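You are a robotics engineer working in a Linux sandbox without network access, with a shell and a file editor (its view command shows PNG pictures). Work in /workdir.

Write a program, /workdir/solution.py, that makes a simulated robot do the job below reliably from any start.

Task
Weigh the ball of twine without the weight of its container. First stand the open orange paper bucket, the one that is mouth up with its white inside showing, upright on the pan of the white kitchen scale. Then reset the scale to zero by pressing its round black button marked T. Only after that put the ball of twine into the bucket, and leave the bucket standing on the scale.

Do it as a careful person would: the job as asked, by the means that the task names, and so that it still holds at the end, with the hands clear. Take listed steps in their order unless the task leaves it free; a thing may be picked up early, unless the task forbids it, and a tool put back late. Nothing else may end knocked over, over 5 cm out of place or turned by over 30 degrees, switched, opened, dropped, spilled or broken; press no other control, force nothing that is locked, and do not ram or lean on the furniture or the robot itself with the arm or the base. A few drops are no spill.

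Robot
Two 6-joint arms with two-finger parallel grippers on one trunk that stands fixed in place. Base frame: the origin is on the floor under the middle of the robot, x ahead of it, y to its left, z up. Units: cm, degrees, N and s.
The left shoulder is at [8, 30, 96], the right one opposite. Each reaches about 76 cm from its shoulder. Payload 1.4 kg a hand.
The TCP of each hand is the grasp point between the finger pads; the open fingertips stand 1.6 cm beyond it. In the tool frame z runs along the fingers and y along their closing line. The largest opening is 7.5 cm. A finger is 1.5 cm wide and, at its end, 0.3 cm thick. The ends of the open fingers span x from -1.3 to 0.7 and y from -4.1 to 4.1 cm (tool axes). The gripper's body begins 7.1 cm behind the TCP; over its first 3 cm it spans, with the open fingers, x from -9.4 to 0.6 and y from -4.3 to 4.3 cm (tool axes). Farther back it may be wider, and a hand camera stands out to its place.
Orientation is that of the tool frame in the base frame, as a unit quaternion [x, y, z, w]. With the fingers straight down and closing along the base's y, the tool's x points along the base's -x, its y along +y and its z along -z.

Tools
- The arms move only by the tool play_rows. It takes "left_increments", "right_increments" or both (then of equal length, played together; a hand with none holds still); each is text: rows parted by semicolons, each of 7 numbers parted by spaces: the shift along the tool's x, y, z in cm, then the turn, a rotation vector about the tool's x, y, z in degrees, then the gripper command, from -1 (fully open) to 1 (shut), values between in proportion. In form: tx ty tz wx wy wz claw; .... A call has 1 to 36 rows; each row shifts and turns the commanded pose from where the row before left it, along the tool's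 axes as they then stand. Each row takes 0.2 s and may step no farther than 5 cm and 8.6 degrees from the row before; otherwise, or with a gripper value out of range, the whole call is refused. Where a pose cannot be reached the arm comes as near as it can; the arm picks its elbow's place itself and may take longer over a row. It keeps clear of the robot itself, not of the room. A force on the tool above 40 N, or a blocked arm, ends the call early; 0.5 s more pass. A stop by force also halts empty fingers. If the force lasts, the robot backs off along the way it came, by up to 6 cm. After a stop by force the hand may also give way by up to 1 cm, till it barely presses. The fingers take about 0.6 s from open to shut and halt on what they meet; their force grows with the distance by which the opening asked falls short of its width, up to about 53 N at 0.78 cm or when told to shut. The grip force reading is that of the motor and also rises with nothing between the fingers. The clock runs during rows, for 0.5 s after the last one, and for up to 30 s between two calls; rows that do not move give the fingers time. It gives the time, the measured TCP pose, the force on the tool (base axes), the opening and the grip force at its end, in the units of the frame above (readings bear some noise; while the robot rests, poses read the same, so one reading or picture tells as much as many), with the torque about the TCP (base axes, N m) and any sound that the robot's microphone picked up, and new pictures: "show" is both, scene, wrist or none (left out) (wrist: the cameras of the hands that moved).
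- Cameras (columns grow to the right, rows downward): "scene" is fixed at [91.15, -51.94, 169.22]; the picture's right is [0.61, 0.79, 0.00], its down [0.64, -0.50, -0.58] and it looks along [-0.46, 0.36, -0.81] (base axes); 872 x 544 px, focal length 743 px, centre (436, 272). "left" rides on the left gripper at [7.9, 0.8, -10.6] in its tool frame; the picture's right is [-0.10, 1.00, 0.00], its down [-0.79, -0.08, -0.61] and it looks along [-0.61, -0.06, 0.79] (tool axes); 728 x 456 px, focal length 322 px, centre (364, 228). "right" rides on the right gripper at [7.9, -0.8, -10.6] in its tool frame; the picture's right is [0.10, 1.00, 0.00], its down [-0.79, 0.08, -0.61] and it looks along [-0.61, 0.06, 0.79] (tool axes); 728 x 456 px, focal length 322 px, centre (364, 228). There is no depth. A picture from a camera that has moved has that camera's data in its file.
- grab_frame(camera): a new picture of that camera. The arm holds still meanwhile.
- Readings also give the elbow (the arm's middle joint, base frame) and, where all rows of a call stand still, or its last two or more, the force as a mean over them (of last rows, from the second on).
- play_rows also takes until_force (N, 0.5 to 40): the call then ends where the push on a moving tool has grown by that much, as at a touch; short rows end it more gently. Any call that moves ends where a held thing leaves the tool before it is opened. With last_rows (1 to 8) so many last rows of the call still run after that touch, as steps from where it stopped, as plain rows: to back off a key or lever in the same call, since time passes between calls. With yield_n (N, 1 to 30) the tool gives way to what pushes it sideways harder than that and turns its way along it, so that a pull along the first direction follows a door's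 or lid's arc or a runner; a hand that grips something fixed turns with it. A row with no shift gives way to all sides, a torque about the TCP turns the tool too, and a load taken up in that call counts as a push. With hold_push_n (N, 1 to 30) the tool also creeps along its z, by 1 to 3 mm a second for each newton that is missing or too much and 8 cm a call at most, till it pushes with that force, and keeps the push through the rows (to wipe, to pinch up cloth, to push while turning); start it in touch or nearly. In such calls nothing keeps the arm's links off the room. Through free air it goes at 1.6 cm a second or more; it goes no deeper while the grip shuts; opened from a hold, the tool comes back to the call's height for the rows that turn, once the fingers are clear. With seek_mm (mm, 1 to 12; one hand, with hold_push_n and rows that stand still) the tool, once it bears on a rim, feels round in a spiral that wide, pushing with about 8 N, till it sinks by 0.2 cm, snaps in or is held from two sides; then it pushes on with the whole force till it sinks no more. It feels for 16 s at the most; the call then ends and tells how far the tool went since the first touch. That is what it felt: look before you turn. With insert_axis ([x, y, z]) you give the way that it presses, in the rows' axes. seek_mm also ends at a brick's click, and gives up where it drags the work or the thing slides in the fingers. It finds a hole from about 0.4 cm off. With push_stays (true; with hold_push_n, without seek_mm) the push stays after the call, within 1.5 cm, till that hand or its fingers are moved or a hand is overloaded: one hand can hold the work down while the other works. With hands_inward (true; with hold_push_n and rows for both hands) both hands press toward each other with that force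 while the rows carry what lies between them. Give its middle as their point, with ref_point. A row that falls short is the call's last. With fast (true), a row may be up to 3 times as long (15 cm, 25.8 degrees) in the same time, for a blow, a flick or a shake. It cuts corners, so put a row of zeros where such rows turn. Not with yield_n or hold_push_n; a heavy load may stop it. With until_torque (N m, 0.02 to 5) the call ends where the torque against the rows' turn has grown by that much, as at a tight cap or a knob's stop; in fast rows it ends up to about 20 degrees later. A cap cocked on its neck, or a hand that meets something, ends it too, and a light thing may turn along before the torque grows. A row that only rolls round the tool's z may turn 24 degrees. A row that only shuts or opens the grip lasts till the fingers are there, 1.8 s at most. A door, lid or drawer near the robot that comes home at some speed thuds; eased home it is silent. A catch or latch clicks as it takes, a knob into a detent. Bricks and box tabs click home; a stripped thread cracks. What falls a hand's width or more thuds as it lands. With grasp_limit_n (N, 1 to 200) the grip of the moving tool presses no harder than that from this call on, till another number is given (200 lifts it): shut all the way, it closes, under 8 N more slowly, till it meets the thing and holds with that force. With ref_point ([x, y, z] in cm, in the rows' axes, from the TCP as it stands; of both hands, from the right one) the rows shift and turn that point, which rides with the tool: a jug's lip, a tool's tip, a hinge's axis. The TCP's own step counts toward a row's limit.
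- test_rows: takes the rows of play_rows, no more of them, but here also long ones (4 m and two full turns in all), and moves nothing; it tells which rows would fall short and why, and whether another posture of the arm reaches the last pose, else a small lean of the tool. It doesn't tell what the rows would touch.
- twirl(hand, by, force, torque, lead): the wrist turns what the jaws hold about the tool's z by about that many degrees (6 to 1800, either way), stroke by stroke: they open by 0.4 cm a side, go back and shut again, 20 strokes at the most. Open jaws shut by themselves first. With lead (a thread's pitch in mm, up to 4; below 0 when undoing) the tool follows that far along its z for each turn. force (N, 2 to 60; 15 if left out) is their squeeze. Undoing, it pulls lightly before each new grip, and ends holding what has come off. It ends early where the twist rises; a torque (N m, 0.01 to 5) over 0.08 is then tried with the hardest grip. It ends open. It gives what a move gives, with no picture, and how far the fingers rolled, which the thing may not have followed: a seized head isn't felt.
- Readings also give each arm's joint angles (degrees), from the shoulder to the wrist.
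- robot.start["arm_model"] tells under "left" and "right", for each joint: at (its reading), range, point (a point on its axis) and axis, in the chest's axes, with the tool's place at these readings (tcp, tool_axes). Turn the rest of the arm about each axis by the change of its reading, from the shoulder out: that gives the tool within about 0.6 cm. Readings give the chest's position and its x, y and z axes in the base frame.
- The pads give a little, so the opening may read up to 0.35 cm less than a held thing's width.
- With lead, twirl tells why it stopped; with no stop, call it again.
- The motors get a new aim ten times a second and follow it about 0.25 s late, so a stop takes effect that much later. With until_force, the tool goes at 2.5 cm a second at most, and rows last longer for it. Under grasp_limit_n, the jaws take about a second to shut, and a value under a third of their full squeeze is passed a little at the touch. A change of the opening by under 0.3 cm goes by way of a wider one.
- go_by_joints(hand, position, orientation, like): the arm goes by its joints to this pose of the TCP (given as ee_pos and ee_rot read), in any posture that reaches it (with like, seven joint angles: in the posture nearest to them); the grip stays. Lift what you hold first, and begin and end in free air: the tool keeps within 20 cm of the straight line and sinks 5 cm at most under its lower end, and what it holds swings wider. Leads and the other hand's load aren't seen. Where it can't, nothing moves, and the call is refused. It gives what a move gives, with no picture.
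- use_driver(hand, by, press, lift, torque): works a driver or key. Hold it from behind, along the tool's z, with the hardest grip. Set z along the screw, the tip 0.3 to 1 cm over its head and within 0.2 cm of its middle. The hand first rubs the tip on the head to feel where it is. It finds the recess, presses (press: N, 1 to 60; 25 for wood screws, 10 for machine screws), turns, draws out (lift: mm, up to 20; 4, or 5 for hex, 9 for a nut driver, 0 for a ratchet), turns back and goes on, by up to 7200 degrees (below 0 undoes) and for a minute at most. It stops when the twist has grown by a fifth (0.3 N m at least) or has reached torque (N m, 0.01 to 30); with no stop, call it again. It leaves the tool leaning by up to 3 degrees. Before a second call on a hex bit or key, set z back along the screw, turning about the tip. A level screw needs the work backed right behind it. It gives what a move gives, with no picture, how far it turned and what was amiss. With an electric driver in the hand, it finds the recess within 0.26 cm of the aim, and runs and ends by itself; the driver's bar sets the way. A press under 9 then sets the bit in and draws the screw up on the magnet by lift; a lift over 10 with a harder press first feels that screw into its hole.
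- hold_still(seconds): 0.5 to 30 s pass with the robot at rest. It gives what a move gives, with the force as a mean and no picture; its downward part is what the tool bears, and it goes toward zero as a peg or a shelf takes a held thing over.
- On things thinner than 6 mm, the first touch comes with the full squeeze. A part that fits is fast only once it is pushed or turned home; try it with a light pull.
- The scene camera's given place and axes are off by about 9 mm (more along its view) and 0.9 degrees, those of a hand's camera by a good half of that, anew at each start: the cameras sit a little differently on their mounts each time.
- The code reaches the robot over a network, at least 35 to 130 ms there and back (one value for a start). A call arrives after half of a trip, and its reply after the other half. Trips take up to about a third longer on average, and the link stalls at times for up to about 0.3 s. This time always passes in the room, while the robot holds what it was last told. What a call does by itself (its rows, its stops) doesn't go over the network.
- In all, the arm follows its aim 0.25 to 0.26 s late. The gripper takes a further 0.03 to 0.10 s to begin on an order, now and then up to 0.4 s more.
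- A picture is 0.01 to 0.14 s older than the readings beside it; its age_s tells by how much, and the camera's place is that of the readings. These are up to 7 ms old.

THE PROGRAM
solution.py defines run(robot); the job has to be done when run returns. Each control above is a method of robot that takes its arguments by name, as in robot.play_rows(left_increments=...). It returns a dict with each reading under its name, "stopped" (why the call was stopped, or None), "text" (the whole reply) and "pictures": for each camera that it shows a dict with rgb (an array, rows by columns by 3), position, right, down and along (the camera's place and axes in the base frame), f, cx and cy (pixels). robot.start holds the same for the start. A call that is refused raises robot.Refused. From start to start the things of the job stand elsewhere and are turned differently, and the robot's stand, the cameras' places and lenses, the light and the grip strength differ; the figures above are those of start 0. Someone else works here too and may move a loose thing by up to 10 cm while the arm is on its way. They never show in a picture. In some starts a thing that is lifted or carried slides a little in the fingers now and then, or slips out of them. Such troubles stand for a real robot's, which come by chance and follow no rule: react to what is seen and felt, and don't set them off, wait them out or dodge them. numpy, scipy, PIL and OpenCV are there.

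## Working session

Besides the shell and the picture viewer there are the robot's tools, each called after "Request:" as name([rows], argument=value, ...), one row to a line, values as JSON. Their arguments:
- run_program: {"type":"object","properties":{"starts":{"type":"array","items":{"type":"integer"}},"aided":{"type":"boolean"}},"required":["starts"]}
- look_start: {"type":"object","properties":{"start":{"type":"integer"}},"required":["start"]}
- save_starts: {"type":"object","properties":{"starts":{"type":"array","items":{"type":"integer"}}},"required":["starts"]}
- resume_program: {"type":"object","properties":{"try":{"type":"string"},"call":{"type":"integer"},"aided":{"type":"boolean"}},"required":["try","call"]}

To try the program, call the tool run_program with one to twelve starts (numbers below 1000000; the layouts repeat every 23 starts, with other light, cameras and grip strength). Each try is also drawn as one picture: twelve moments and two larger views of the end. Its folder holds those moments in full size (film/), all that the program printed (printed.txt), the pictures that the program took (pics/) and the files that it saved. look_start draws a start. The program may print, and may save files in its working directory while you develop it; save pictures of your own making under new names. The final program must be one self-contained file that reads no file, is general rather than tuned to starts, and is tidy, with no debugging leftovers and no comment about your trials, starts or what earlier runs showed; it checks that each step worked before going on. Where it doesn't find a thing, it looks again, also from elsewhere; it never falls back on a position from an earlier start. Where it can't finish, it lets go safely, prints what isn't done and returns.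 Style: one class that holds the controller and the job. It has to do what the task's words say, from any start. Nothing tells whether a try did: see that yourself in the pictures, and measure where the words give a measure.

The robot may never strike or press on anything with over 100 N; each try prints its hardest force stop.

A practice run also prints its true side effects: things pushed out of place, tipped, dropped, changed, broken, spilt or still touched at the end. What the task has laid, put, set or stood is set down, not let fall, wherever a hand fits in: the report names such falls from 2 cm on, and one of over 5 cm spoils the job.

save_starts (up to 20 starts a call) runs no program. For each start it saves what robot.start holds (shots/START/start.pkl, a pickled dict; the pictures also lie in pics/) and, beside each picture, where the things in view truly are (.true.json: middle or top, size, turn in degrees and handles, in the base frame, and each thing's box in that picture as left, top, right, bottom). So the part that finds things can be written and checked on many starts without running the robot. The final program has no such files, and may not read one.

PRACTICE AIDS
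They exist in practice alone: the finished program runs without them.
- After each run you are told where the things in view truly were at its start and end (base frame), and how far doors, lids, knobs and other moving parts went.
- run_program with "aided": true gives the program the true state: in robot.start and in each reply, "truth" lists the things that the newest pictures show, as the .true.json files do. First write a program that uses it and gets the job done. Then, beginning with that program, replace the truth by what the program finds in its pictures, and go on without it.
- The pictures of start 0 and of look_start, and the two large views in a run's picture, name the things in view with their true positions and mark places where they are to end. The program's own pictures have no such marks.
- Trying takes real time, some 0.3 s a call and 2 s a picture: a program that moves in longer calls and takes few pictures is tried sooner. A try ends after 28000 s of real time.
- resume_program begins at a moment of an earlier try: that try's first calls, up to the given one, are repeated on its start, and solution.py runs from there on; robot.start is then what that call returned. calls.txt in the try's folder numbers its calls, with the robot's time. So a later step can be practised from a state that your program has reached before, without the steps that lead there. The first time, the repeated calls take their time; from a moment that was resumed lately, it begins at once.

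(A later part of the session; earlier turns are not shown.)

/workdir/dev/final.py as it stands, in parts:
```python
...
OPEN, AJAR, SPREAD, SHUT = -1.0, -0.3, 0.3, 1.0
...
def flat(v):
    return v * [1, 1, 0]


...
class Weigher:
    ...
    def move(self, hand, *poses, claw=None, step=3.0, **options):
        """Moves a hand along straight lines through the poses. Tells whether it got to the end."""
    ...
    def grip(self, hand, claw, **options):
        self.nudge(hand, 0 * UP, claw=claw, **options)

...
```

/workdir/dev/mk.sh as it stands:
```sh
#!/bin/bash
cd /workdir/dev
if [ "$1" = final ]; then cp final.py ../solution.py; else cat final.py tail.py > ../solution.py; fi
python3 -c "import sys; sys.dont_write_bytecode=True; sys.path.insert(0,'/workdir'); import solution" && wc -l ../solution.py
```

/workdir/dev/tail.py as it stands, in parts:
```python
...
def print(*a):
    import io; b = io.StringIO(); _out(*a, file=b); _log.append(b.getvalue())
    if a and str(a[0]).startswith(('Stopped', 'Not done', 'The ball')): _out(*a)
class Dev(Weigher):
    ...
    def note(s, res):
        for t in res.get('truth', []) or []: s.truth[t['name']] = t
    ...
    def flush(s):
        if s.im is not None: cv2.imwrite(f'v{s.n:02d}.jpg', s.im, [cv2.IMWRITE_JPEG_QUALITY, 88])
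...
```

```bash
cd /workdir/dev; cut -c1-190 ../runs/015_start40/dev.txt | grep -v "look v" | sed -n 1,135p
```

```text
   1.2 l rise [39.6 29.9 97. ] tilt 0 err [-0.1 -0.  -0.6] r0.8 F[-1. -0. -3.] gap 7.49 
   2.4 r rise [ 26.6 -58.6  97. ] tilt 1 err [-0.1  0.1 -0.6] r0.9 F[ 0.  3. -3.] gap 7.48 
       bucket [ 59.  -33.6  77.4] q0.75 sh1.00 [0.86 1.   0.57 1.   0.46] lean 0.3 slant [ 0. -0.] true-err [ 0.5 -0.4  2.4] tilt 0 
       scale [55.8 -7.1 76.4] q0.87 sh0.89 [0.91 1.   1.  ] lean 0.2 slant [0. 0.] true-err [0.7 0.6 1.4] tilt 0 
       ball [50.9 21.  77.9] q0.93 sh1.00 [1. 1.] lean 0.0 slant [-0. -0.] true-err [ 0.6  3.2 -0.7] tilt 0 
== advance {'placed': False, 'presses': 0, 'tared': False} cpu 6
   9.0 l reach<park [32.4 35.6 98. ] tilt 10 err [ 0.2 -0.1 -0. ] r0.5 F[ 3. -0.  1.] gap 7.49 
  13.1 r reach<watch<locate [ 45.9 -12.4 100. ] tilt 15 err [-0.1 -0.   0.2] r0.5 F[-10.  -6.  -6.] gap 7.48 
       scale [55.4 -8.6 74.6] q0.90 sh0.82 [1.   0.94 1.  ] lean 0.3 slant [0.5 3.4] true-err [ 0.3 -0.9 -0.4] tilt 0 
       shows_load False
       bucket [55.1 -9.3 76.7] q0.10 sh0.93 [0.   0.39 0.   0.   0.  ] lean 0.1 slant [-0.  0.] true-err [-3.4 23.9  1.7] tilt 0 REJECTED
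  16.3 r reach<watch<locate [ 48.8 -33.4 102.9] tilt 20 err [-0.   0.1  0.2] r0.4 F[-0. -0. -1.] gap 7.48 
       bucket [ 56.6 -33.5  76.7] q0.49 sh0.78 [0.71 0.48 0.5  0.39 0.6 ] lean 0.3 slant [ 2.3 -1.1] true-err [-1.9 -0.3  1.7] tilt 0 REJECTED
       bucket [ 58.6 -33.5  74.8] q0.70 sh0.69 [0.77 0.96 0.56 0.6  0.02] lean 0.1 slant [2.2 3.4] true-err [ 0.1 -0.3 -0.2] tilt 0 
  19.9 l reach<watch<locate [36.8  7.  97.4] tilt 35 err [-0.4  0.3 -0.1] r0.5 F[-6.  4. -3.] gap 7.49 
       scale [55.1 -7.4 74.5] q0.91 sh1.00 [1.   0.94 0.99] lean 0.3 slant [-1.5  2.9] true-err [-0.   0.3 -0.5] tilt 0 
  22.4 r reach<take_bucket<place_bucket [ 50.7 -39.   93.7] tilt 21 err [0.1 0.1 0.5] r0.9 F[ 2. -0.  2.] gap 4.91 
       bucket [ 58.9 -33.5  74.6] q0.70 sh0.72 [0.76 1.   0.56 0.95 0.07] lean 0.2 slant [2.3 2.6] true-err [ 0.4 -0.3 -0.4] tilt 0 
  24.4 r take_bucket<place_bucket [ 55.6 -41.   86.6] tilt 21 err [-0.2  0.2  0.3] r0.5 F[-6.  3. -1.] gap 4.91 
  25.1 r nudge<take_bucket<place_bucket [ 55.9 -41.2  86.7] tilt 21 err [-0.   0.2  0.4] r0.6 F[-5.  2.  0.] gap 4.91 
  28.4 r nudge<grip<take_bucket [ 55.9 -41.2  86.7] tilt 21 err [0.1 0.1 0.4] r0.4 F[-4.  2. -0.] gap 0.31 
  30.2 r take_bucket<place_bucket [ 55.6 -41.   92.2] tilt 21 err [-0.3  0.1 -1.3] r1.7 F[-0. -0. -4.] gap 0.31 
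  33.9 r place_bucket [ 55.5 -17.4  92.2] tilt 21 err [-0.1 -0.1  0.2] r0.2 F[-9. -4. -3.] gap 0.31 
       scale [55.  -7.3 74.4] q0.88 sh0.83 [0.97 0.94 1.  ] lean 0.4 slant [-1.6  2.9] true-err [-0.1  0.4 -0.6] tilt 0 
       bucket [56.  -8.8 79.6] q0.83 sh0.90 [0.87 0.94 0.85 1.   1.  ] lean 0.5 slant [-0.  0.] true-err [-0.2  0.6 -0.7] tilt 1 
  35.4 r place_bucket [ 55.8 -16.4  91.1] tilt 21 err [-0.2 -0.2  0.4] r0.2 F[-2. -1. -0.] gap 0.31 
       scale [54.7 -7.2 74.2] q0.86 sh0.82 [0.94 0.94 0.99] lean 0.4 slant [-1.7  2. ] true-err [-0.4  0.5 -0.8] tilt 0 
       bucket [55.8 -7.9 78.2] q0.76 sh0.94 [0.88 0.75 0.73 1.   1.  ] lean 1.5 slant [0. 0.] true-err [-0.4  0.6 -1. ] tilt 1 
  37.1 r nudge<place_bucket [ 55.8 -16.4  88.4] tilt 21 err [ 0.  -0.1  0.7] r0.3 F[ 1. -0.  2.] gap 0.31 
  38.5 r nudge<grip<let_go [ 55.8 -16.4  88.4] tilt 21 err [ 0.  -0.1  0.7] r0.3 F[-2. -2.  1.] gap 4.86 
  39.8 r nudge<let_go<place_bucket [ 55.8 -16.4  92.9] tilt 21 err [-0.  -0.1 -0.3] r0.3 F[-4. -1. -2.] gap 4.86 
== advance {'placed': False, 'presses': 0, 'tared': False} cpu 10
  42.4 l reach<park [32.4 35.6 98. ] tilt 10 err [-0.  -0.2 -0.1] r0.6 F[-3. -2. -3.] gap 7.49 
  43.5 r rise<watch<locate [ 52.  -17.5  97. ] tilt 21 err [ 0.4  0.1 -0.1] r0.6 F[7. 2. 2.] gap 4.86 
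  45.0 r reach<watch<locate [ 44.9 -12.6  97.7] tilt 15 err [ 0.2  0.  -0.4] r0.6 F[-2. -1. -1.] gap 7.49 
       scale [55.  -8.8 74.4] q0.85 sh0.74 [0.92 0.94 1.  ] lean 0.5 slant [0.7 2.7] true-err [-0.  -1.1 -0.6] tilt 0 
       shows_load True
       bucket [56.  -9.8 76.3] q0.77 sh0.90 [0.77 0.88 0.79 0.97 0.97] lean 1.6 slant [-0.  0.] true-err [-0.4 -1.3 -0.5] tilt 0 
  49.1 r reach<press_tare [ 40.3 -10.6  94.2] tilt 22 err [ 0.1 -0.  -0.2] r0.7 F[5. 1. 2.] gap 0.01 
  50.9 r reach<hover<press_tare [44.3 -9.9 83. ] tilt 22 err [0.  0.2 0.5] r0.4 F[-2. -1.  2.] gap 0.01 
       scale [55.3 -9.  74. ] q0.86 sh0.60 [1.   0.94 1.  ] lean 0.5 slant [0.1 2. ] true-err [ 0.2 -1.3 -1. ] tilt 0 
  52.1 r reach<hover<press_tare [ 44.5 -10.   79.7] tilt 22 err [0.1 0.2 0.6] r0.5 F[-1.  0.  2.] gap 0.01 
  52.9 r nudge<reach<hover [ 44.4 -10.2  79.2] tilt 22 err [0.1 0.2 0.6] r0.4 F[0. 1. 2.] gap 0.01 
       scale [55.4 -9.1 74.1] q0.83 sh0.56 [1.   0.88 1.  ] lean 0.6 slant [1.  2.7] true-err [ 0.3 -1.4 -0.9] tilt 0 
  54.7 r nudge<press_tare [ 44.6 -10.3  76.3] tilt 22 err [0.4 0.5 1.2] r1.3 F[-3. -1.  7.] gap 0.01  ('heard', 'click')
  55.6 r press_tare [ 44.4 -10.2  79.2] tilt 22 err [-0.4 -0.  -0.7] r0.9 F[ 0.  0. -3.] gap 0.01 
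  57.5 r press_tare [ 40.3 -10.6  94.2] tilt 22 err [-0.1 -0.  -0.5] r0.6 F[ 1. -0. -2.] gap 0.01 
== advance {'placed': True, 'presses': 1, 'tared': False} cpu 11
  58.4 r rise<watch<locate [ 40.3 -10.6  97. ] tilt 22 err [-0.1  0.  -0.4] r0.6 F[ 1. -1. -2.] gap 0.01 
  61.9 r reach<watch<locate [ 45.4 -14.1  97.6] tilt 15 err [ 0.  -0.1  0.3] r0.7 F[ 1. -1.  1.] gap 7.45 
       scale [55.1 -8.7 74.4] q0.87 sh0.75 [0.97 0.94 1.  ] lean 0.7 slant [0.9 2.4] true-err [ 0.  -1.  -0.6] tilt 0 
       shows_load False
       bucket [56.1 -9.7 76.3] q0.84 sh0.80 [1.   1.   0.83 0.96 0.95] lean 1.8 slant [-0.  0.] true-err [-0.2 -1.2 -0.5] tilt 0 
  64.4 r reach<watch<locate [ 30.3 -20.8  99.4] tilt 35 err [0.2 0.3 0.2] r0.2 F[3. 1. 1.] gap 7.45 
       scale [55.6 -9.3 73.9] q0.90 sh0.82 [0.99 1.   1.  ] lean 0.8 slant [1.6 3.4] true-err [ 0.5 -1.6 -1.1] tilt 0 
       shows_load False
       bucket [ 56.7 -10.2  75.7] q0.87 sh1.00 [0.93 0.97 0.9  1.   1.  ] lean 0.8 slant [0. 0.] true-err [ 0.2 -1.8 -1.1] tilt 0 
  68.1 l reach<watch<locate [42.2  2.2 97.9] tilt 25 err [-0.1  0.2  0.2] r0.6 F[-5.  3. -2.] gap 7.49 
       scale [54.5 -6.9 74.3] q0.86 sh0.78 [0.93 0.94 1.  ] lean 0.8 slant [-2.   1.3] true-err [-0.6  0.8 -0.7] tilt 0 
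       shows_load False
       bucket [55.6 -7.3 76. ] q0.82 sh0.84 [0.93 0.8  1.   1.   1.  ] lean 2.3 slant [-0.  0.] true-err [-0.7  1.  -0.8] tilt 0 
  70.8 l reach<watch<locate [42.2 23.3 99.1] tilt 10 err [-0.  -0.1 -0.4] r0.2 F[ 3. -1. -1.] gap 7.49 
       ball [49.8 18.4 78.3] q0.93 sh1.00 [1. 1.] lean 0.1 slant [-3.   1.3] true-err [-0.5  0.6 -0.3] tilt 0 
  72.4 l nudge<grip<spread_in_hole [42.2 23.3 99.1] tilt 10 err [-0.  -0.  -0.2] r0.2 F[ 0. -2. -0.] gap 0.0 
  74.3 l reach<hover<spread_in_hole [49.  18.6 88.3] tilt 30 err [0.1 0.  0.6] r0.7 F[-1.  1.  3.] gap 0.0 
       ball [49.8 18.1 78.2] q0.91 sh0.83 [1. 1.] lean 0.1 slant [-3.4  0.2] true-err [-0.5  0.3 -0.4] tilt 0 
  75.5 l reach<hover<spread_in_hole [49.  18.3 85.2] tilt 30 err [ 0.2 -0.   0.6] r0.5 F[0. 1. 2.] gap 0.0 
  76.3 l nudge<reach<hover [48.9 18.4 84.7] tilt 30 err [ 0.2 -0.   0.6] r0.5 F[0. 1. 2.] gap 0.0 
       ball [52.1 19.8 77.9] q0.17 sh1.00 [0.1  0.36] lean 0.1 slant [ 0.1 -0.3] true-err [-3.2 -2.1 -0.7] tilt 0 REJECTED
== advance {'placed': True, 'presses': 1, 'tared': True} cpu 14
  78.1 l rise<park [48.9 18.4 97. ] tilt 30 err [-0.1  0.1 -0.8] r0.8 F[ 1.  0. -2.] gap 0.0 
  80.3 l reach<park [32.4 35.6 98. ] tilt 10 err [ 0.2  0.  -0.2] r0.6 F[ 4. -0.  2.] gap 7.51 
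  82.2 r reach<watch<locate [ 44.7 -12.4  97.9] tilt 15 err [-0.2 -0.2  0.2] r0.4 F[-9. -5. -4.] gap 7.45 
       scale [55.  -8.7 74.3] q0.84 sh0.75 [0.89 0.94 1.  ] lean 0.9 slant [0.7 2.4] true-err [-0.1 -1.  -0.7] tilt 0 
       shows_load False
       bucket [56.  -9.7 76.3] q0.81 sh0.93 [0.78 1.   0.79 0.97 0.96] lean 1.9 slant [-0.  0.] true-err [-0.4 -1.2 -0.5] tilt 0 
  84.5 r reach<watch<locate [ 30.1 -20.8  99.3] tilt 35 err [0.3 0.5 0.5] r0.3 F[1. 2. 2.] gap 7.45 
       scale [55.6 -9.4 73.8] q0.90 sh0.82 [0.97 1.   1.  ] lean 1.0 slant [1.5 3.3] true-err [ 0.5 -1.7 -1.2] tilt 0 
       shows_load False
       bucket [ 56.6 -10.3  75.6] q0.88 sh1.00 [0.93 1.   0.91 1.   1.  ] lean 0.8 slant [0. 0.] true-err [ 0.1 -1.9 -1.2] tilt 0 
  88.1 l reach<watch<locate [42.2  2.1 97.8] tilt 25 err [-0.1  0.3  0.1] r0.6 F[-8.  6. -4.] gap 7.51 
       scale [54.4 -7.  74.3] q0.86 sh0.78 [0.93 0.94 1.  ] lean 1.0 slant [-2.1  1. ] true-err [-0.7  0.7 -0.7] tilt 0 
       shows_load False
       bucket [55.6 -7.4 76. ] q0.85 sh0.84 [0.92 0.95 0.92 1.   1.  ] lean 2.4 slant [0. 0.] true-err [-0.7  0.9 -0.8] tilt 0 
  90.7 l reach<watch<locate [41.3 20.9 99.3] tilt 10 err [ 0.1  0.  -0.5] r0.3 F[ 3. -1.  0.] gap 7.51 
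       ball [52.2 19.6 78.7] q0.14 sh1.00 [0.1  0.24] lean 0.1 slant [ 1.2 -1.1] true-err [-3.1 -2.3  0.1] tilt 0 REJECTED
       ball [54.6 22.6 78.1] q0.93 sh1.00 [1. 1.] lean 0.1 slant [-3.   1.4] true-err [-0.7  0.7 -0.5] tilt 0 
  92.6 l reach<watch<locate [45.9 24.4 99.3] tilt 10 err [-0.2 -0.   0.1] r0.4 F[-6.  1. -3.] gap 7.51 
       ball [54.8 22.6 78.2] q0.93 sh1.00 [1. 1.] lean 0.2 slant [-3.2  1.3] true-err [-0.5  0.7 -0.4] tilt 0 
  94.3 l nudge<grip<spread_in_hole [45.9 24.4 99.3] tilt 10 err [-0.2  0.1  0.2] r0.5 F[-4. -0. -2.] gap 0.01 
  96.2 l reach<hover<spread_in_hole [54.  22.7 88.2] tilt 30 err [0.2 0.1 0.6] r1.0 F[-1.  0.  1.] gap 0.01 
       ball [54.8 22.2 78.2] q0.91 sh0.81 [1. 1.] lean 0.1 slant [-3.4 -0.2] true-err [-0.5  0.3 -0.4] tilt 0 
  97.4 l reach<hover<spread_in_hole [54.  22.3 85.2] tilt 30 err [0.2 0.2 0.6] r0.8 F[0. 1. 2.] gap 0.01 
  98.2 l nudge<reach<hover [53.8 22.2 84.7] tilt 30 err [0.2 0.1 0.7] r1.0 F[-0. -0.  2.] gap 0.01 
       ball [54.7 22.1 78.2] q0.87 sh1.00 [1.   0.81] lean 0.2 slant [-3. -1.] true-err [-0.6  0.2 -0.4] tilt 0 
  99.2 l nudge<grip<spread_in_hole [53.8 22.2 84.7] tilt 30 err [0.2 0.1 0.7] r1.0 F[-0.  1.  3.] gap 0.01 
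 101.5 l nudge<spread_in_hole<take_ball [53.8 22.1 81.4] tilt 30 err [ 0.7 -0.   1.3] r2.2 F[1. 2. 3.] gap 0.01 
 107.1 l nudge<grip<spread_in_hole [53.8 22.1 81.4] tilt 30 err [ 1.  -0.1  1.3] r2.9 F[ 1. -1.  3.] gap 1.06 
 107.8 l nudge<grip<spread_in_hole [53.8 22.1 81.4] tilt 30 err [ 0.8 -0.   1.1] r2.4 F[-2.  0.  2.] gap 0.0 
 108.6 l nudge<spread_in_hole<take_ball [53.8 22.1 81.1] tilt 30 err [0.8 0.  1.3] r2.5 F[ 2. -0.  3.] gap 0.0 
 114.1 l nudge<grip<spread_in_hole [53.8 22.1 81.1] tilt 30 err [1.  0.1 1.4] r2.7 F[-0.  1.  4.] gap 0.85 
 115.9 l take_ball<put_ball [54.7 22.2 86.8] tilt 30 err [-0.7  0.1 -1.4] r1.9 F[-0. -0. -4.] gap 0.86 
       ball [54.1 22.1 81.1] q0.84 sh0.58 [0.99 0.  ] lean 0.0 slant [-1.   0.8] true-err [-0.1  0.1 -0.2] tilt 3 
 119.6 l carry_ball<put_ball [ 54.7   9.  101.1] tilt 36 err [-0.3  0.2 -1.5] r2.2 F[ 8. -4.  1.] gap 0.84 
       scale [55.5 -9.4 73.8] q0.90 sh0.82 [0.97 1.   1.  ] lean 1.1 slant [1.5 3.1] true-err [ 0.4 -1.7 -1.2] tilt 0 
       shows_load False
       bucket [ 56.6 -10.3  75.6] q0.88 sh1.00 [0.93 1.   0.92 1.   1.  ] lean 1.0 slant [0. 0.] true-err [ 0.1 -1.9 -1.2] tilt 0 
 122.6 l carry_ball<lower_ball<put_ball [ 56.   -7.4 101.3] tilt 56 err [-0.8  0.5 -1.1] r2.6 F[-5.  5. -3.] gap 0.85 
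 125.2 l lower_ball<put_ball [56.5 -7.8 86.9] tilt 46 err [-0.6  0.5 -0.3] r1.6 F[-9.  5. -0.] gap 0.85 
 126.5 l lower_ball<put_ball [57.3 -8.4 84.3] tilt 44 err [-0.  -0.   1.1] r1.1 F[-9.  7.  0.] gap 0.85 
   PEEK ('bucket', [56.7, -8.5, 84.0], 0) ('scale', [55.1, -7.7, 75.9], 0) ('ball', [58.1, -10.0, 81.6], 15)
 127.6 l release_ball<release_ball<lower_ball [57.2 -8.4 85.7] tilt 44 err [-0.3  0.2 -0.2] r0.1 F[-3.  2. -1.] gap 0.83 
 128.5 l nudge<grip<release_ball [57.2 -8.4 85.7] tilt 44 err [-0.1 -0.   0.5] r0.5 F[-4.  4. -1.] gap 0.01 
 129.9 l nudge<release_ball<release_ball [57.  -8.1 87.6] tilt 44 err [-0.2  0.1 -1.2] r1.1 F[ 8. -5. -0.] gap 0.01 
 130.8 l nudge<grip<release_ball [57.  -8.1 87.6] tilt 44 err [-0.2  0.1 -1.2] r1.1 F[-1.  0. -2.] gap 2.62 
   PEEK ('bucket', [56.7, -8.5, 84.0], 0) ('scale', [55.1, -7.7, 75.9], 0) ('ball', [58.5, -10.3, 81.3], 0)
 133.2 l lower_ball<put_ball [ 56.   -7.4 101.3] tilt 56 err [ 0.1  0.1 -1.1] r0.9 F[ 7. -6.  1.] gap 2.62 
== advance {'placed': True, 'presses': 1, 'tared': True} cpu 18
 137.2 l reach<park [32.4 35.6 98. ] tilt 10 err [ 0.2 -0.   0. ] r0.8 F[ 4. -1.  2.] gap 7.48 
 139.3 r reach<watch<locate [ 45.5 -14.4  97.3] tilt 15 err [-0.3  0.1  0.2] r0.3 F[-9. -3. -4.] gap 7.45 
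       scale [55.1 -8.9 74.3] q0.87 sh0.76 [0.93 1.   1.  ] lean 1.2 slant [0.7 2. ] true-err [ 0.  -1.2 -0.7] tilt 0 
       shows_load True
       bucket [ 56.2 -10.   76.2] q0.85 sh0.78 [1.   1.   0.91 0.96 0.96] lean 2.2 slant [-0.  0.] true-err [-0.2 -1.5 -0.6] tilt 0 
 142.2 r reach<park [ 32.4 -35.6  98. ] tilt 10 err [ 0.2  0.1 -0. ] r0.2 F[5. 1. 4.] gap 7.45 
The ball is in the bucket on the zeroed scale.
```

```bash
cd /workdir/dev; cat x2.py; cat ../runs/015_start37/calls.txt | head -30; ls ../runs/015_start37
```

```text
# fault injection: lose the ball once on the way
class Drop(Dev):
    dropped = False
    def carry_ball(s, *way):
        if not s.dropped:
            s.dropped = True
            k = int(abs(s.robot.start['left_ee_pos'][0]) * 100 + abs(s.things['scale']['place'][0])) % 3
            f = (0.3, 0.6, 1.0)[k]; print('DROP at', f)
            s.move('left', way[0], (way[0][0] + f * (way[1][0] - way[0][0]), aim(s.heading('left', way[0][0]), 55)), step=2.0)
            s.grip('left', SHUT); s.nudge('left', UP); s.grip('left', SPREAD)
        return super().carry_ball(*way)
def run(robot):
    d = Drop(robot); d.note(robot.start)
    try: d.run()
    finally: d.flush(); open('dev.txt', 'w').write(''.join(_log))
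1 1.2 s play_rows
2 2.5 s play_rows
3 8.5 s play_rows
4 11.0 s play_rows
5 11.1 s grab_frame
6 14.6 s play_rows
7 14.7 s grab_frame
8 17.6 s play_rows
9 17.7 s grab_frame
10 20.2 s play_rows
11 20.3 s grab_frame
12 22.4 s play_rows
13 23.2 s play_rows
14 26.7 s play_rows
15 28.5 s play_rows
16 33.5 s play_rows
17 33.6 s grab_frame
18 35.9 s play_rows
19 36.9 s play_rows
20 38.3 s play_rows
21 40.5 s play_rows
22 41.6 s play_rows
23 43.0 s play_rows
24 43.1 s grab_frame
25 47.5 s play_rows
26 49.2 s play_rows
27 49.3 s grab_frame
28 50.5 s play_rows
29 51.3 s play_rows
30 51.4 s grab_frame
calls.txt
dev.txt
film
film.png
pics
printed.txt
solution.py
v01.jpg
v02.jpg
v03.jpg
v04.jpg
v05.jpg
v06.jpg
v07.jpg
v08.jpg
v09.jpg
v10.jpg
v11.jpg
v12.jpg
v13.jpg
v14.jpg
v15.jpg
v16.jpg
v17.jpg
v18.jpg
v19.jpg
v20.jpg
```

```bash
cd /workdir/dev; cat > x3.py <<'E'

# fault injection: lose the bucket once on the way
class Drop(Dev):
    dropped = False
    def take_bucket(s, seat):
        tilt = super().take_bucket(seat)
        if tilt is not None and not s.dropped:
            s.dropped = True
            k = int(abs(s.robot.start['left_ee_pos'][0]) * 100 + abs(s.things['scale']['place'][0])) % 4
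            f = (0.35, 0.55, 0.7, 0.85)[k]; print('DROP at', f)
            p, R = s.command['right']
            s.move('right', (p + f * flat(seat['place'] - s.things['bucket']['place']), R), step=1.5)
            s.grip('right', 0.6); s.grip('right', 0.6); s.grip('right', SHUT)
        return tilt
def run(robot):
    d = Drop(robot); d.note(robot.start)
    try: d.run()
    finally: d.flush(); open('dev.txt', 'w').write(''.join(_log))
E
cat final.py tail.py x3.py > ../solution.py
```

```text
(no output)
```

Request:
run_program(starts=[0,4,9,13,17,20], aided=true)

```text
start 0: the program ran to its end; ended at 198 s after 114 calls; force stops 0; side effects: none; picture: runs/016_start0/film.png
truly, at the start (base frame, cm): blank bucket middle [47.0, -35.7, 82.2], turned -57.0 degrees; kitchen scale middle [55.7, -1.7, 75.9], turned -106.0 degrees; kitchen scale tare button middle [45.9, -4.6, 76.9], slid to -0.0 (shut 0.0, open 0.2); ball of twine middle [46.9, 23.9, 78.6], turned -114.0 degrees; masking tape middle [64.8, 17.0, 76.2], turned -90.0 degrees; twine handle middle [49.7, -87.2, 83.9]; twine handle middle [48.9, -87.9, 82.4]; twine handle middle [50.8, -86.9, 85.5]; twine handle middle [50.5, -87.1, 81.4]; twine handle middle [51.8, -86.9, 84.6]; twine handle middle [49.8, -87.5, 77.5]; twine handle middle [52.6, -86.8, 83.1]; twine handle middle [51.6, -86.8, 79.3]; twine handle middle [50.6, -87.0, 76.2]; twine handle middle [53.4, -87.0, 80.8]; finished bucket middle [52.0, -92.1, 87.4], turned 70.0 degrees
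truly, at the end (base frame, cm): blank bucket middle [57.7, -1.7, 84.0], turned -91.0 degrees; kitchen scale middle [55.7, -1.7, 75.9], turned -106.0 degrees; kitchen scale tare button middle [45.9, -4.6, 76.9], slid to -0.0 (shut 0.0, open 0.2); ball of twine middle [59.5, -2.7, 81.3], turned -130.0 degrees; masking tape middle [64.8, 17.0, 76.2], turned -90.0 degrees
truly, parts that move: kitchen scale tare button slides from 0 (shut) to 2 (open) mm: -0 at the start, -0 to 2 on the way, -0 at the end
The ball is in the bucket on the zeroed scale.

start 4: the program ran to its end; ended at 127 s after 80 calls; force stops 0; side effects: none; picture: runs/016_start4/film.png
truly, at the start (base frame, cm): blank bucket middle [53.3, -34.7, 82.2], turned 114.0 degrees; kitchen scale middle [49.3, -6.9, 75.9], turned -80.0 degrees; kitchen scale tare button middle [41.7, -13.8, 76.9], slid to -0.0 (shut 0.0, open 0.2); ball of twine middle [41.6, 13.5, 78.6], turned 175.0 degrees; masking tape middle [64.9, 17.0, 76.2], turned -90.0 degrees; twine handle middle [49.7, -87.2, 83.9]; twine handle middle [48.9, -87.9, 82.4]; twine handle middle [50.8, -86.9, 85.5]; twine handle middle [50.5, -87.1, 81.4]; twine handle middle [51.8, -86.9, 84.6]; twine handle middle [49.8, -87.5, 77.5]; twine handle middle [52.6, -86.8, 83.1]; twine handle middle [51.6, -86.8, 79.3]; twine handle middle [50.6, -87.0, 76.2]; twine handle middle [53.4, -87.0, 80.8]; finished bucket middle [52.0, -92.1, 87.4], turned 70.0 degrees
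truly, at the end (base frame, cm): blank bucket middle [50.8, -6.5, 84.0], turned 130.0 degrees; kitchen scale middle [49.3, -6.9, 75.9], turned -80.0 degrees; kitchen scale tare button middle [41.8, -13.8, 76.9], slid to -0.0 (shut 0.0, open 0.2); ball of twine middle [51.7, -6.8, 81.3], turned 160.0 degrees; masking tape middle [64.9, 17.0, 76.2], turned -90.0 degrees
truly, parts that move: kitchen scale tare button slides from 0 (shut) to 2 (open) mm: -0 at the start, -0 to 2 on the way, -0 at the end
The ball is in the bucket on the zeroed scale.

start 9: the program ran to its end; ended at 125 s after 79 calls; force stops 0; side effects: none; picture: runs/016_start9/film.png
truly, at the start (base frame, cm): blank bucket middle [56.3, -32.4, 82.2], turned -42.0 degrees; kitchen scale middle [50.7, -5.0, 75.9], turned -90.0 degrees; kitchen scale tare button middle [42.1, -10.5, 76.9], slid to -0.0 (shut 0.0, open 0.2); ball of twine middle [48.9, 19.6, 78.6], turned 69.0 degrees; masking tape middle [66.2, 12.0, 76.2], turned -90.0 degrees; twine handle middle [54.7, -92.2, 83.9]; twine handle middle [53.9, -92.9, 82.4]; twine handle middle [55.8, -91.9, 85.5]; twine handle middle [55.5, -92.1, 81.4]; twine handle middle [56.8, -91.9, 84.6]
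truly, at the end (base frame, cm): blank bucket middle [52.3, -5.2, 84.0], turned -25.0 degrees; kitchen scale middle [50.7, -5.0, 75.9], turned -90.0 degrees; kitchen scale tare button middle [42.1, -10.5, 76.9], slid to -0.0 (shut 0.0, open 0.2)
truly, parts that move: kitchen scale tare button slides from 0 (shut) to 2 (open) mm: -0 at the start, -0 to 2 on the way, -0 at the end
The ball is in the bucket on the zeroed scale.

start 13: the program ran to its end; ended at 122 s after 78 calls; force stops 0; side effects: none; picture: runs/016_start13/film.png
truly, at the start (base frame, cm): blank bucket middle [55.2, -31.8, 82.2], turned -4.0 degrees; kitchen scale middle [48.2, -2.4, 75.9], turned -105.0 degrees; kitchen scale tare button middle [38.4, -5.4, 76.9], slid to -0.0 (shut 0.0, open 0.2); ball of twine middle [48.7, 16.5, 78.6], turned 99.0 degrees; masking tape middle [65.5, 18.0, 76.2], turned -90.0 degrees; twine handle middle [44.7, -92.2, 83.9]; twine handle middle [45.8, -91.9, 85.5]; twine handle middle [43.9, -92.9, 82.4]; twine handle middle [45.5, -92.1, 81.4]; twine handle middle [46.8, -91.9, 84.6]; twine handle middle [47.6, -91.8, 83.1]; twine handle middle [46.6, -91.8, 79.3]; twine handle middle [44.8, -92.5, 77.5]; twine handle middle [45.6, -92.0, 76.2]; twine handle middle [48.4, -92.0, 80.8]; twine length middle [66.5, -54.3, 75.3]
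truly, at the end (base frame, cm): blank bucket middle [50.0, -3.0, 84.0], turned 13.0 degrees; kitchen scale middle [48.2, -2.4, 75.9], turned -105.0 degrees; kitchen scale tare button middle [38.4, -5.4, 76.9], slid to -0.0 (shut 0.0, open 0.2); ball of twine middle [49.9, -3.3, 81.3], turned 79.0 degrees; masking tape middle [65.5, 18.0, 76.2], turned -90.0 degrees; twine length middle [67.9, -46.8, 75.1]; twine length middle [68.0, -48.6, 75.4]
truly, parts that move: kitchen scale tare button slides from 0 (shut) to 2 (open) mm: -0 at the start, -0 to 2 on the way, -0 at the end
The ball is in the bucket on the zeroed scale.

start 17: the program ran to its end; ended at 138 s after 78 calls; force stops 0; side effects: none; picture: runs/016_start17/film.png
truly, at the start (base frame, cm): blank bucket middle [58.5, -33.2, 82.2], turned 155.0 degrees; kitchen scale middle [55.1, -7.7, 75.9], turned -114.0 degrees; kitchen scale tare button middle [45.0, -9.3, 76.9], slid to -0.0 (shut 0.0, open 0.2); ball of twine middle [50.3, 17.8, 78.6], turned -154.0 degrees; masking tape middle [71.6, 12.0, 76.2], turned -90.0 degrees; twine handle middle [54.7, -92.2, 83.9]; twine handle middle [53.9, -92.9, 82.4]; twine handle middle [55.8, -91.9, 85.5]; twine handle middle [55.5, -92.1, 81.4]; twine handle middle [56.8, -91.9, 84.6]; twine handle middle [54.8, -92.5, 77.5]
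truly, at the end (base frame, cm): blank bucket middle [57.2, -8.9, 84.0], turned 166.0 degrees; kitchen scale middle [55.1, -7.7, 75.9], turned -114.0 degrees; kitchen scale tare button middle [45.0, -9.3, 76.9], slid to -0.0 (shut 0.0, open 0.2); ball of twine middle [59.5, -10.5, 81.3], turned -175.0 degrees
truly, parts that move: kitchen scale tare button slides from 0 (shut) to 2 (open) mm: -0 at the start, -0 to 2 on the way, -0 at the end
The ball is in the bucket on the zeroed scale.

start 20: the program ran to its end; ended at 148 s after 93 calls; force stops 0; side effects: none; picture: runs/016_start20/film.png
truly, at the start (base frame, cm): blank bucket middle [67.3, -17.8, 82.2], turned -157.0 degrees; kitchen scale middle [55.1, 7.2, 75.9], turned -97.0 degrees; kitchen scale tare button middle [45.9, 2.8, 76.9], slid to -0.0 (shut 0.0, open 0.2); ball of twine middle [47.8, 35.1, 78.6], turned -156.0 degrees; masking tape middle [75.5, 22.9, 76.2], turned -90.0 degrees; twine length middle [77.9, -41.8, 75.1]; twine length middle [78.0, -43.6, 75.4]; twine length middle [76.5, -49.3, 75.3]; twine length middle [77.2, -48.8, 75.1]; twine length middle [77.1, -49.4, 75.6]; twine length middle [79.7, -45.5, 75.4]; twine length middle [80.4, -43.5, 75.2]
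truly, at the end (base frame, cm): blank bucket middle [57.3, 7.5, 84.0], turned 170.0 degrees; kitchen scale middle [55.1, 7.2, 75.9], turned -97.0 degrees; ball of twine middle [57.4, 7.4, 81.3], turned 170.0 degrees
truly, parts that move: kitchen scale tare button slides from 0 (shut) to 2 (open) mm: -0 at the start, -0 to 2 on the way, -0 at the end
The ball is in the bucket on the zeroed scale.
```

```bash
cd /workdir/dev; python3 rep.py 16; grep -h "DROP" ../runs/016_*/dev.txt; cut -c1-190 ../runs/016_start0/dev.txt | grep -v "look v" | sed -n 18,130p
```

```text
016_start0 adv 6 minq [('bu', 0.69, 0.59), ('sc', 0.76, 0.51), ('ba', 0.79, 0.6)] rej 8 gapR [0.01, 0.27] gapL [] [0.8, 0.83, 0.84, 0.82] rel 1 lean [] 
      [' [59.7, -2.0, 81.5], 9)'] heard ["127.7 'click')"]
016_start4 adv 4 minq [('bu', 0.55, 0.8), ('sc', 0.72, 0.54), ('ba', 0.85, 0.6)] rej 3 gapR [0.22, 0.22, 0.22, 0.22] gapL [] [0.77, 0.78, 0.79, 0.8] rel 1 lean [] 
      [' [51.6, -6.8, 81.4], 4)'] heard ["65.9 'click')"]
016_start9 adv 4 minq [('bu', 0.57, 0.74), ('sc', 0.73, 0.54), ('ba', 0.83, 0.62)] rej 2 gapR [0.26, 0.26] gapL [] [0.75, 0.78, 0.79, 0.79] rel 1 lean [] 
      [' [52.4, -5.9, 81.4], 4)'] heard ["58.1 'click')"]
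016_start13 adv 4 minq [('bu', 0.66, 0.71), ('sc', 0.77, 0.51), ('ba', 0.85, 0.58)] rej 1 gapR [0.27, 0.27] gapL [] [0.8, 0.8, 0.81, 0.81] rel 1 lean [] 
      [' [49.9, -3.2, 81.3], 2)'] heard ["63.7 'click')"]
016_start17 adv 4 minq [('bu', 0.56, 0.73), ('sc', 0.83, 0.58), ('ba', 0.83, 0.62)] rej 1 gapR [0.35] gapL [] [0.77, 0.77, 0.77, 0.78] rel 1 lean [] 
      [' [58.7, -10.0, 81.6], 14)'] heard ["61.1 'click')"]
016_start20 adv 5 minq [('bu', 0.71, 0.54), ('sc', 0.79, 0.51), ('ba', 0.57, 0.56)] rej 1 gapR [0.0, 0.39, 0.39] gapL [] [0.62, 0.63, 0.63, 0.63] rel 1 lean ['4', '4'] 
      [' [57.5, 7.4, 81.3], 3)'] heard ["88.7 'click')"]
DROP at 0.35
DROP at 0.7
DROP at 0.85
DROP at 0.85
DROP at 0.55
DROP at 0.7
       scale [56.5 -0.9 75.4] q0.90 sh1.00 [0.98 0.94 1.  ] lean 0.6 slant [-2.5  0.8] true-err [0.8 0.8 0.4] tilt 0 
  30.8 r reach<take_bucket<take_bucket [ 41.3 -43.2  94.5] tilt 27 err [ 0.  -0.   0.6] r0.8 F[-2.  3.  0.] gap 4.89 
       bucket [ 47.1 -36.   75.1] q0.69 sh0.59 [0.69 1.   0.54 0.87 0.  ] lean 1.0 slant [-2.4  0.3] true-err [-0.  -0.3  0.1] tilt 0 
  33.1 r take_bucket<take_bucket<place_bucket [ 45.8 -44.   87.2] tilt 27 err [-0.4  0.1  0.2] r0.2 F[-0.  0.  0.] gap 4.89 
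  34.0 r nudge<take_bucket<take_bucket [ 46.2 -44.1  87.4] tilt 27 err [-0.2  0.   0.3] r0.6 F[-6.  2.  0.] gap 4.89 
  37.6 r nudge<grip<take_bucket [ 46.2 -44.1  87.4] tilt 27 err [-0.1 -0.1  0.3] r0.6 F[-2.  1.  1.] gap 0.31 
  39.5 r take_bucket<take_bucket<place_bucket [ 45.8 -44.   93. ] tilt 27 err [-0.3  0.1 -0.9] r1.2 F[-3.  1. -4.] gap 0.31 
DROP at 0.35
  41.9 r take_bucket<place_bucket [ 49.3 -31.9  93. ] tilt 27 err [-0.6 -0.1 -0.5] r1.1 F[-3. -1. -2.] gap 0.31 
  43.4 r nudge<grip<take_bucket [ 49.3 -31.9  93. ] tilt 27 err [-0.5 -0.  -0.4] r1.0 F[-3.  0. -1.] gap 1.52 
  44.3 r nudge<grip<take_bucket [ 49.3 -31.9  93. ] tilt 27 err [-0.5 -0.  -0.4] r1.0 F[-3.  0. -0.] gap 1.52 
  45.5 r nudge<grip<take_bucket [ 49.3 -31.9  93. ] tilt 27 err [-0.2 -0.  -0. ] r0.4 F[-3. -0. -1.] gap 0.01 
  49.4 r place_bucket [54.2 -8.9 93. ] tilt 26 err [-0.1 -0.1  0.4] r0.7 F[-10.  -6.  -3.] gap 0.01 
  51.5 r nudge<grip<let_go [54.2 -8.9 93. ] tilt 26 err [-0.  -0.1  0.5] r0.7 F[-0. -0. -0.] gap 4.87 
  53.0 r nudge<let_go<place_bucket [54.2 -8.9 97.5] tilt 26 err [-0.1 -0.   0.4] r0.6 F[2. 0. 0.] gap 4.87 
== advance {'placed': False, 'presses': 0, 'tared': False} cpu 10
  55.2 l reach<park [32.4 35.6 98. ] tilt 10 err [-0.1 -0.2 -0. ] r0.3 F[-1. -1. -1.] gap 7.52 
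  57.6 r reach<watch<locate [45.7 -7.8 97.9] tilt 20 err [ 0.1 -0.2 -0.5] r0.7 F[7. 4. 3.] gap 7.48 
       scale [55.8 -1.  75.4] q0.90 sh0.74 [1. 1. 1.] lean 0.6 slant [-0.1 -1.2] true-err [0.1 0.7 0.4] tilt 0 
       shows_load False
       bucket [54.9 -7.4 77.1] q0.11 sh0.94 [0.  0.4 0.  0.  0. ] lean 3.0 slant [-0.  0.] true-err [ 6.4 16.1  2.1] tilt 0 REJECTED
  60.3 r reach<watch<locate [ 32.5 -15.7 100.4] tilt 35 err [-0.1  0.   0.1] r0.6 F[2. 1. 4.] gap 7.48 
       scale [56.  -1.1 75.5] q0.86 sh0.81 [0.9  1.   0.99] lean 0.7 slant [-0.5 -1.3] true-err [0.3 0.6 0.5] tilt 0 
       shows_load False
       bucket [52.6  0.1 78. ] q0.15 sh0.86 [0.12 0.38 0.   0.   0.2 ] lean 4.9 slant [-0. -0.] true-err [ 3.6 24.2  3. ] tilt 0 REJECTED
  63.0 r reach<watch<locate [ 47.2  -7.3 101.8] tilt 25 err [-0.1 -0.2  0.3] r0.4 F[-9. -5. -6.] gap 7.48 
       bucket [57.1 -4.8 77.3] q0.13 sh0.70 [0.   0.38 0.   0.   0.  ] lean 3.6 slant [-1.1  0.2] true-err [ 8.6 19.   2.3] tilt 0 REJECTED
       bucket [66.4 19.5 75.6] q0.25 sh0.81 [0.   0.69 0.   0.53 0.29] lean 1.4 slant [ 0.4 -0.7] true-err [17.4 42.9  0.6] tilt 0 REJECTED
  66.9 r reach<park<hunt [ 32.4 -35.6  98. ] tilt 10 err [ 0.4 -0.1 -0.1] r0.4 F[ 4. -0.  2.] gap 7.48 
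       bucket [ 51.2 -24.5  76.7] q0.76 sh1.00 [0.81 1.   0.61 0.93 0.71] lean 1.8 slant [0. 0.] true-err [ 2.2 -0.9  1.7] tilt 0 
  69.7 r reach<watch<locate [ 41.1 -26.1 102.3] tilt 20 err [-0.2 -0.2  0.1] r0.5 F[-7. -1. -4.] gap 7.48 
       bucket [ 49.6 -23.7  75.5] q0.72 sh0.72 [0.74 0.97 0.65 0.91 0.  ] lean 1.7 slant [-0.6  0.9] true-err [ 0.6 -0.1  0.5] tilt 0 
  72.6 l reach<watch<locate [35.8 12.5 98.4] tilt 35 err [-0.1  0.   0.4] r0.6 F[-2.  1.  0.] gap 7.52 
       scale [56.5 -0.9 75.5] q0.90 sh1.00 [0.97 0.94 1.  ] lean 0.6 slant [-2.3  0.9] true-err [0.8 0.8 0.5] tilt 0 
  75.3 r reach<take_bucket<take_bucket [ 45.5 -32.3  94.6] tilt 27 err [-0.   0.   0.6] r0.7 F[-4.  1.  0.] gap 5.47 
       bucket [ 49.2 -24.4  75.9] q0.47 sh0.61 [0.73 0.33 0.58 1.   0.07] lean 3.2 slant [ 0.1 -0.6] true-err [ 0.  -0.8  0.8] tilt 0 REJECTED
== advance {'placed': False, 'presses': 0, 'tared': False} cpu 15
  77.9 l reach<park [32.4 35.6 98. ] tilt 10 err [-0.  -0.1  0. ] r0.4 F[-3. -1. -0.] gap 7.52 
  79.0 r rise<watch<locate [ 45.5 -32.3  97. ] tilt 27 err [-0.2 -0.  -0.3] r0.4 F[-4.  1. -3.] gap 4.88 
  81.4 r reach<watch<locate [45.7 -7.8 98. ] tilt 20 err [-0.2  0.   0.2] r0.7 F[-10.  -6.  -4.] gap 7.51 
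       scale [55.9 -1.1 75.4] q0.91 sh0.96 [1.   0.94 1.  ] lean 0.6 slant [-0.2 -1.1] true-err [0.2 0.6 0.4] tilt 0 
       shows_load False
       bucket [53.7 -6.1 77.5] q0.11 sh0.92 [0.   0.44 0.   0.   0.  ] lean 2.4 slant [-0.  0.] true-err [ 5.1 17.6  2.5] tilt 0 REJECTED
  84.1 r reach<watch<locate [ 32.6 -15.8 100.4] tilt 35 err [-0.1  0.1 -0. ] r0.4 F[2. 4. 3.] gap 7.51 
       scale [56.  -1.2 75.7] q0.92 sh0.96 [1. 1. 1.] lean 0.6 slant [-0.5 -1. ] true-err [0.3 0.5 0.7] tilt 0 
       shows_load False
       bucket [51.7 -2.5 78.1] q0.12 sh0.92 [0.1  0.24 0.07 0.   0.19] lean 3.9 slant [-0. -0.] true-err [ 3.2 21.4  3.1] tilt 0 REJECTED
  86.6 r reach<watch<locate [ 39.6 -25.6 101.1] tilt 20 err [-0.2  0.1  0. ] r0.7 F[-6. -1. -4.] gap 7.51 
       bucket [ 49.3 -23.9  75.4] q0.73 sh0.97 [0.76 1.   0.67 1.   0.36] lean 1.5 slant [-0.2  0.2] true-err [ 0.4 -0.2  0.4] tilt 0 
  89.6 l reach<watch<locate [35.8 12.4 98.5] tilt 35 err [-0.  -0.   0.4] r0.5 F[-1.  1.  1.] gap 7.52 
       scale [56.5 -1.  75.5] q0.90 sh1.00 [0.98 0.94 1.  ] lean 0.6 slant [-2.2  0.8] true-err [0.8 0.7 0.5] tilt 0 
  92.6 r reach<take_bucket<take_bucket [ 45.3 -32.4  94.5] tilt 26 err [-0.2  0.   0.2] r0.4 F[-6.  1. -2.] gap 5.1 
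       bucket [ 49.3 -24.2  75. ] q0.73 sh0.64 [0.82 0.95 0.67 0.91 0.04] lean 2.5 slant [-0.6 -0.2] true-err [ 0.3 -0.5 -0. ] tilt 0 
  95.0 r take_bucket<take_bucket<place_bucket [ 50.1 -31.9  87.2] tilt 27 err [-0.5 -0.   0.2] r0.4 F[-5.  1.  1.] gap 4.89 
  95.8 r nudge<take_bucket<take_bucket [ 50.5 -31.9  87.5] tilt 27 err [-0.1 -0.1  0.2] r0.6 F[-7.  0. -0.] gap 4.89 
  99.4 r nudge<grip<take_bucket [ 50.5 -31.9  87.5] tilt 27 err [ 0.  -0.1  0.2] r0.5 F[-1.  0.  1.] gap 0.27 
 101.3 r take_bucket<take_bucket<place_bucket [ 50.1 -31.9  93.1] tilt 27 err [-0.3 -0.  -0.9] r1.4 F[-0. -0. -2.] gap 0.27 
 105.2 r place_bucket [55.  -9.4 92.8] tilt 26 err [-0.2 -0.1  0.3] r0.4 F[-9. -5. -3.] gap 0.27 
       scale [56.6 -1.  75.5] q0.86 sh0.82 [0.93 0.94 1.  ] lean 0.6 slant [-2.1  0.9] true-err [0.9 0.7 0.5] tilt 0 
       bucket [57.8 -0.8 80.8] q0.71 sh0.79 [1.   0.43 0.84 1.   1.  ] lean 1.8 slant [ 0. -0.] true-err [0.6 0.9 0.6] tilt 2 
 108.0 r nudge<place_bucket [55.  -9.4 88.8] tilt 26 err [0.1 0.  0.9] r1.1 F[1. 1. 3.] gap 0.27 
 109.3 r nudge<grip<let_go [55.  -9.4 88.8] tilt 26 err [0.1 0.  0.8] r0.9 F[-3. -1.  0.] gap 4.82 
 110.8 r nudge<let_go<place_bucket [55.  -9.4 93.3] tilt 26 err [-0.  -0.1  0.5] r0.7 F[-9. -3. -2.] gap 4.82 
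== advance {'placed': False, 'presses': 0, 'tared': False} cpu 20
 113.1 l reach<park [32.4 35.6 98. ] tilt 10 err [-0.1 -0.2  0. ] r0.2 F[-5. -2. -3.] gap 7.52 
 114.3 r rise<watch<locate [ 51.3 -10.9  97. ] tilt 26 err [ 0.2  0.  -0.3] r0.5 F[8. 4. 2.] gap 4.82 
 116.6 r reach<watch<locate [45.7 -7.9 98.1] tilt 20 err [ 0.1 -0.2 -0.6] r1.0 F[8. 4. 1.] gap 7.47 
       scale [55.8 -1.1 75.4] q0.87 sh0.76 [0.96 0.94 1.  ] lean 0.6 slant [ 0.2 -1.2] true-err [0.1 0.6 0.4] tilt 0 
       shows_load True
       bucket [57.3 -1.2 77.3] q0.82 sh0.74 [1.   0.93 0.75 1.   0.97] lean 0.4 slant [0. 0.] true-err [-0.3  0.5  0.5] tilt 0 
 121.2 r reach<press_tare [41.6 -5.6 95. ] tilt 22 err [-0.1 -0.  -0.3] r0.7 F[7. 2. 0.] gap 0.0 
 123.2 r reach<hover<press_tare [45.5 -4.5 83.8] tilt 22 err [-0.1  0.1  0.5] r0.6 F[-4. -1.  2.] gap 0.0 
       scale [55.7 -1.2 75.3] q0.76 sh0.54 [0.85 0.79 1.  ] lean 0.6 slant [-0.6  0.7] true-err [0.  0.5 0.3] tilt 0 
 124.8 r reach<hover<press_tare [45.4 -4.5 80.7] tilt 22 err [0.1 0.1 0.6] r0.7 F[-0. -0.  3.] gap 0.0 
 125.6 r nudge<reach<hover [45.4 -4.5 80.2] tilt 22 err [0.1 0.2 0.6] r0.7 F[-0.  1.  2.] gap 0.0 
       scale [55.5 -1.1 75.3] q0.78 sh0.51 [0.83 0.93 0.92] lean 0.6 slant [-0.  -0.3] true-err [-0.2  0.6  0.3] tilt 0 
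 127.7 r nudge<press_tare [45.1 -4.6 77.3] tilt 22 err [0.3 0.3 1.3] r1.1 F[-4. -2.  7.] gap 0.0  ('heard', 'click')
 128.9 r press_tare [45.4 -4.5 80.2] tilt 22 err [-0.6 -0.2 -1. ] r1.2 F[ 1.  1. -3.] gap 0.0 
 130.8 r press_tare [41.6 -5.6 95. ] tilt 22 err [-0.1 -0.1 -0.6] r0.8 F[ 1. -0. -2.] gap 0.0 
== advance {'placed': True, 'presses': 1, 'tared': False} cpu 21
 131.8 r rise<watch<locate [41.6 -5.6 97. ] tilt 22 err [-0.1 -0.1 -0.6] r0.9 F[-0. -1. -2.] gap 0.0 
 135.5 r reach<watch<locate [44.7 -8.1 97.9] tilt 20 err [ 0.  -0.1  0.2] r0.4 F[-6. -5. -2.] gap 7.49 
       scale [55.8 -1.1 75.3] q0.91 sh0.76 [1. 1. 1.] lean 0.6 slant [ 0.2 -1.1] true-err [0.1 0.6 0.3] tilt 0 
       shows_load False
       bucket [57.3 -1.2 77.3] q0.84 sh0.78 [1.   1.   0.8  1.   0.98] lean 0.5 slant [ 0. -0.] true-err [-0.3  0.5  0.5] tilt 0 
 138.0 r reach<watch<locate [ 32.5 -15.8 100.4] tilt 35 err [0.1 0.1 0.2] r0.5 F[2. 2. 3.] gap 7.49 
       scale [56.  -1.3 75.6] q0.91 sh0.81 [1. 1. 1.] lean 0.7 slant [-0.3 -1. ] true-err [0.3 0.4 0.6] tilt 0 
       shows_load False
       bucket [57.6 -1.2 77.4] q0.84 sh1.00 [0.93 0.99 0.71 1.   1.  ] lean 0.8 slant [ 0. -0.] true-err [-0.1  0.4  0.6] tilt 0 
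 141.7 l reach<watch<locate [45.3  6.1 98.1] tilt 20 err [-0.1  0.   0.2] r0.5 F[ 0. -1.  1.] gap 7.52 
       scale [55.8 -1.6 75.4] q0.84 sh0.75 [0.88 0.94 1.  ] lean 0.7 slant [-1.3 -0.7] true-err [0.1 0.1 0.4] tilt 0 
       shows_load False
       bucket [57.4 -1.2 77.2] q0.82 sh0.77 [1.   0.93 0.8  1.   0.97] lean 0.7 slant [0. 0.] true-err [-0.1  0.4  0.4] tilt 0 
 145.4 l reach<watch<locate [38.7 26.5 98.8] tilt 10 err [ 0.3 -0.1 -0.1] r0.3 F[ 7. -1.  3.] gap 7.52 
       ball [46.3 24.6 78.7] q0.93 sh1.00 [1. 1.] lean 0.1 slant [-1.2 -2.3] true-err [-0.6  0.7  0.1] tilt 0 
 147.4 l nudge<grip<spread_in_hole [38.7 26.5 98.8] tilt 10 err [ 0.2 -0.1 -0.2] r0.1 F[ 2. -0.  2.] gap 0.0 
 149.5 l reach<hover<spread_in_hole [45.5 24.7 88.7] tilt 30 err [0.2 0.2 0.5] r0.6 F[2. 0. 2.] gap 0.0 
       ball [46.3 23.9 79. ] q0.90 sh0.92 [0.96 1.  ] lean 0.1 slant [-2.3 -3.2] true-err [-0.6  0.   0.4] tilt 0 
 150.8 l reach<hover<spread_in_hole [45.5 24.  86. ] tilt 30 err [0.2 0.  0.7] r0.8 F[-2.  2.  3.] gap 0.0 
 151.6 l nudge<reach<hover [45.3 24.  85.4] tilt 30 err [ 0.2 -0.   0.6] r0.8 F[1. 2. 3.] gap 0.0 
       ball [46.5 23.8 78.8] q0.89 sh0.98 [0.94 1.  ] lean 0.2 slant [-2.2 -3.1] true-err [-0.4 -0.1  0.2] tilt 0 
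 152.8 l nudge<grip<spread_in_hole [45.3 24.  85.4] tilt 30 err [ 0.2 -0.   0.5] r0.8 F[-1.  1.  1.] gap 0.0 
 155.3 l nudge<spread_in_hole<take_ball [45.4 24.  82.2] tilt 30 err [ 0.8 -0.1  1. ] r2.1 F[ 1. -1.  4.] gap 0.0 
 161.0 l nudge<grip<spread_in_hole [45.4 24.  82.2] tilt 30 err [ 0.9 -0.1  1.1] r2.1 F[-2.  1.  3.] gap 0.86 
 162.1 l nudge<grip<spread_in_hole [45.4 24.  82.2] tilt 30 err [ 0.8 -0.   1. ] r2.4 F[-1.  0.  2.] gap 0.0 
 163.0 l nudge<spread_in_hole<take_ball [45.4 24.  81.9] tilt 30 err [ 0.9 -0.   1.2] r2.4 F[-2.  0.  4.] gap 0.0 
 168.6 l nudge<grip<spread_in_hole [45.4 24.  81.9] tilt 30 err [1.  0.1 1.2] r2.6 F[-2.  0.  6.] gap 0.75 
 170.5 l take_ball<put_ball [46.4 24.1 87.4] tilt 30 err [-0.6  0.1 -1. ] r1.9 F[ 0.  0. -4.] gap 0.77 
       ball [46.  24.1 82.1] q0.79 sh0.60 [0.93 0.  ] lean 0.0 slant [-1.3  0.7] true-err [ 0.1 -0.1  0.3] tilt 3 
 174.3 l carry_ball<put_ball [ 50.8  13.8 102.3] tilt 30 err [-0.3  0.2 -0.1] r0.5 F[-6.  3. -5.] gap 0.8 
       scale [56.  -1.2 75.6] q0.91 sh0.81 [0.99 1.   1.  ] lean 0.7 slant [-0.2 -0.9] true-err [0.3 0.5 0.6] tilt 0 
       shows_load False
       bucket [57.6 -1.2 77.4] q0.84 sh1.00 [0.93 0.99 0.71 1.   1.  ] lean 0.9 slant [ 0. -0.] true-err [-0.1  0.4  0.6] tilt 0 
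```

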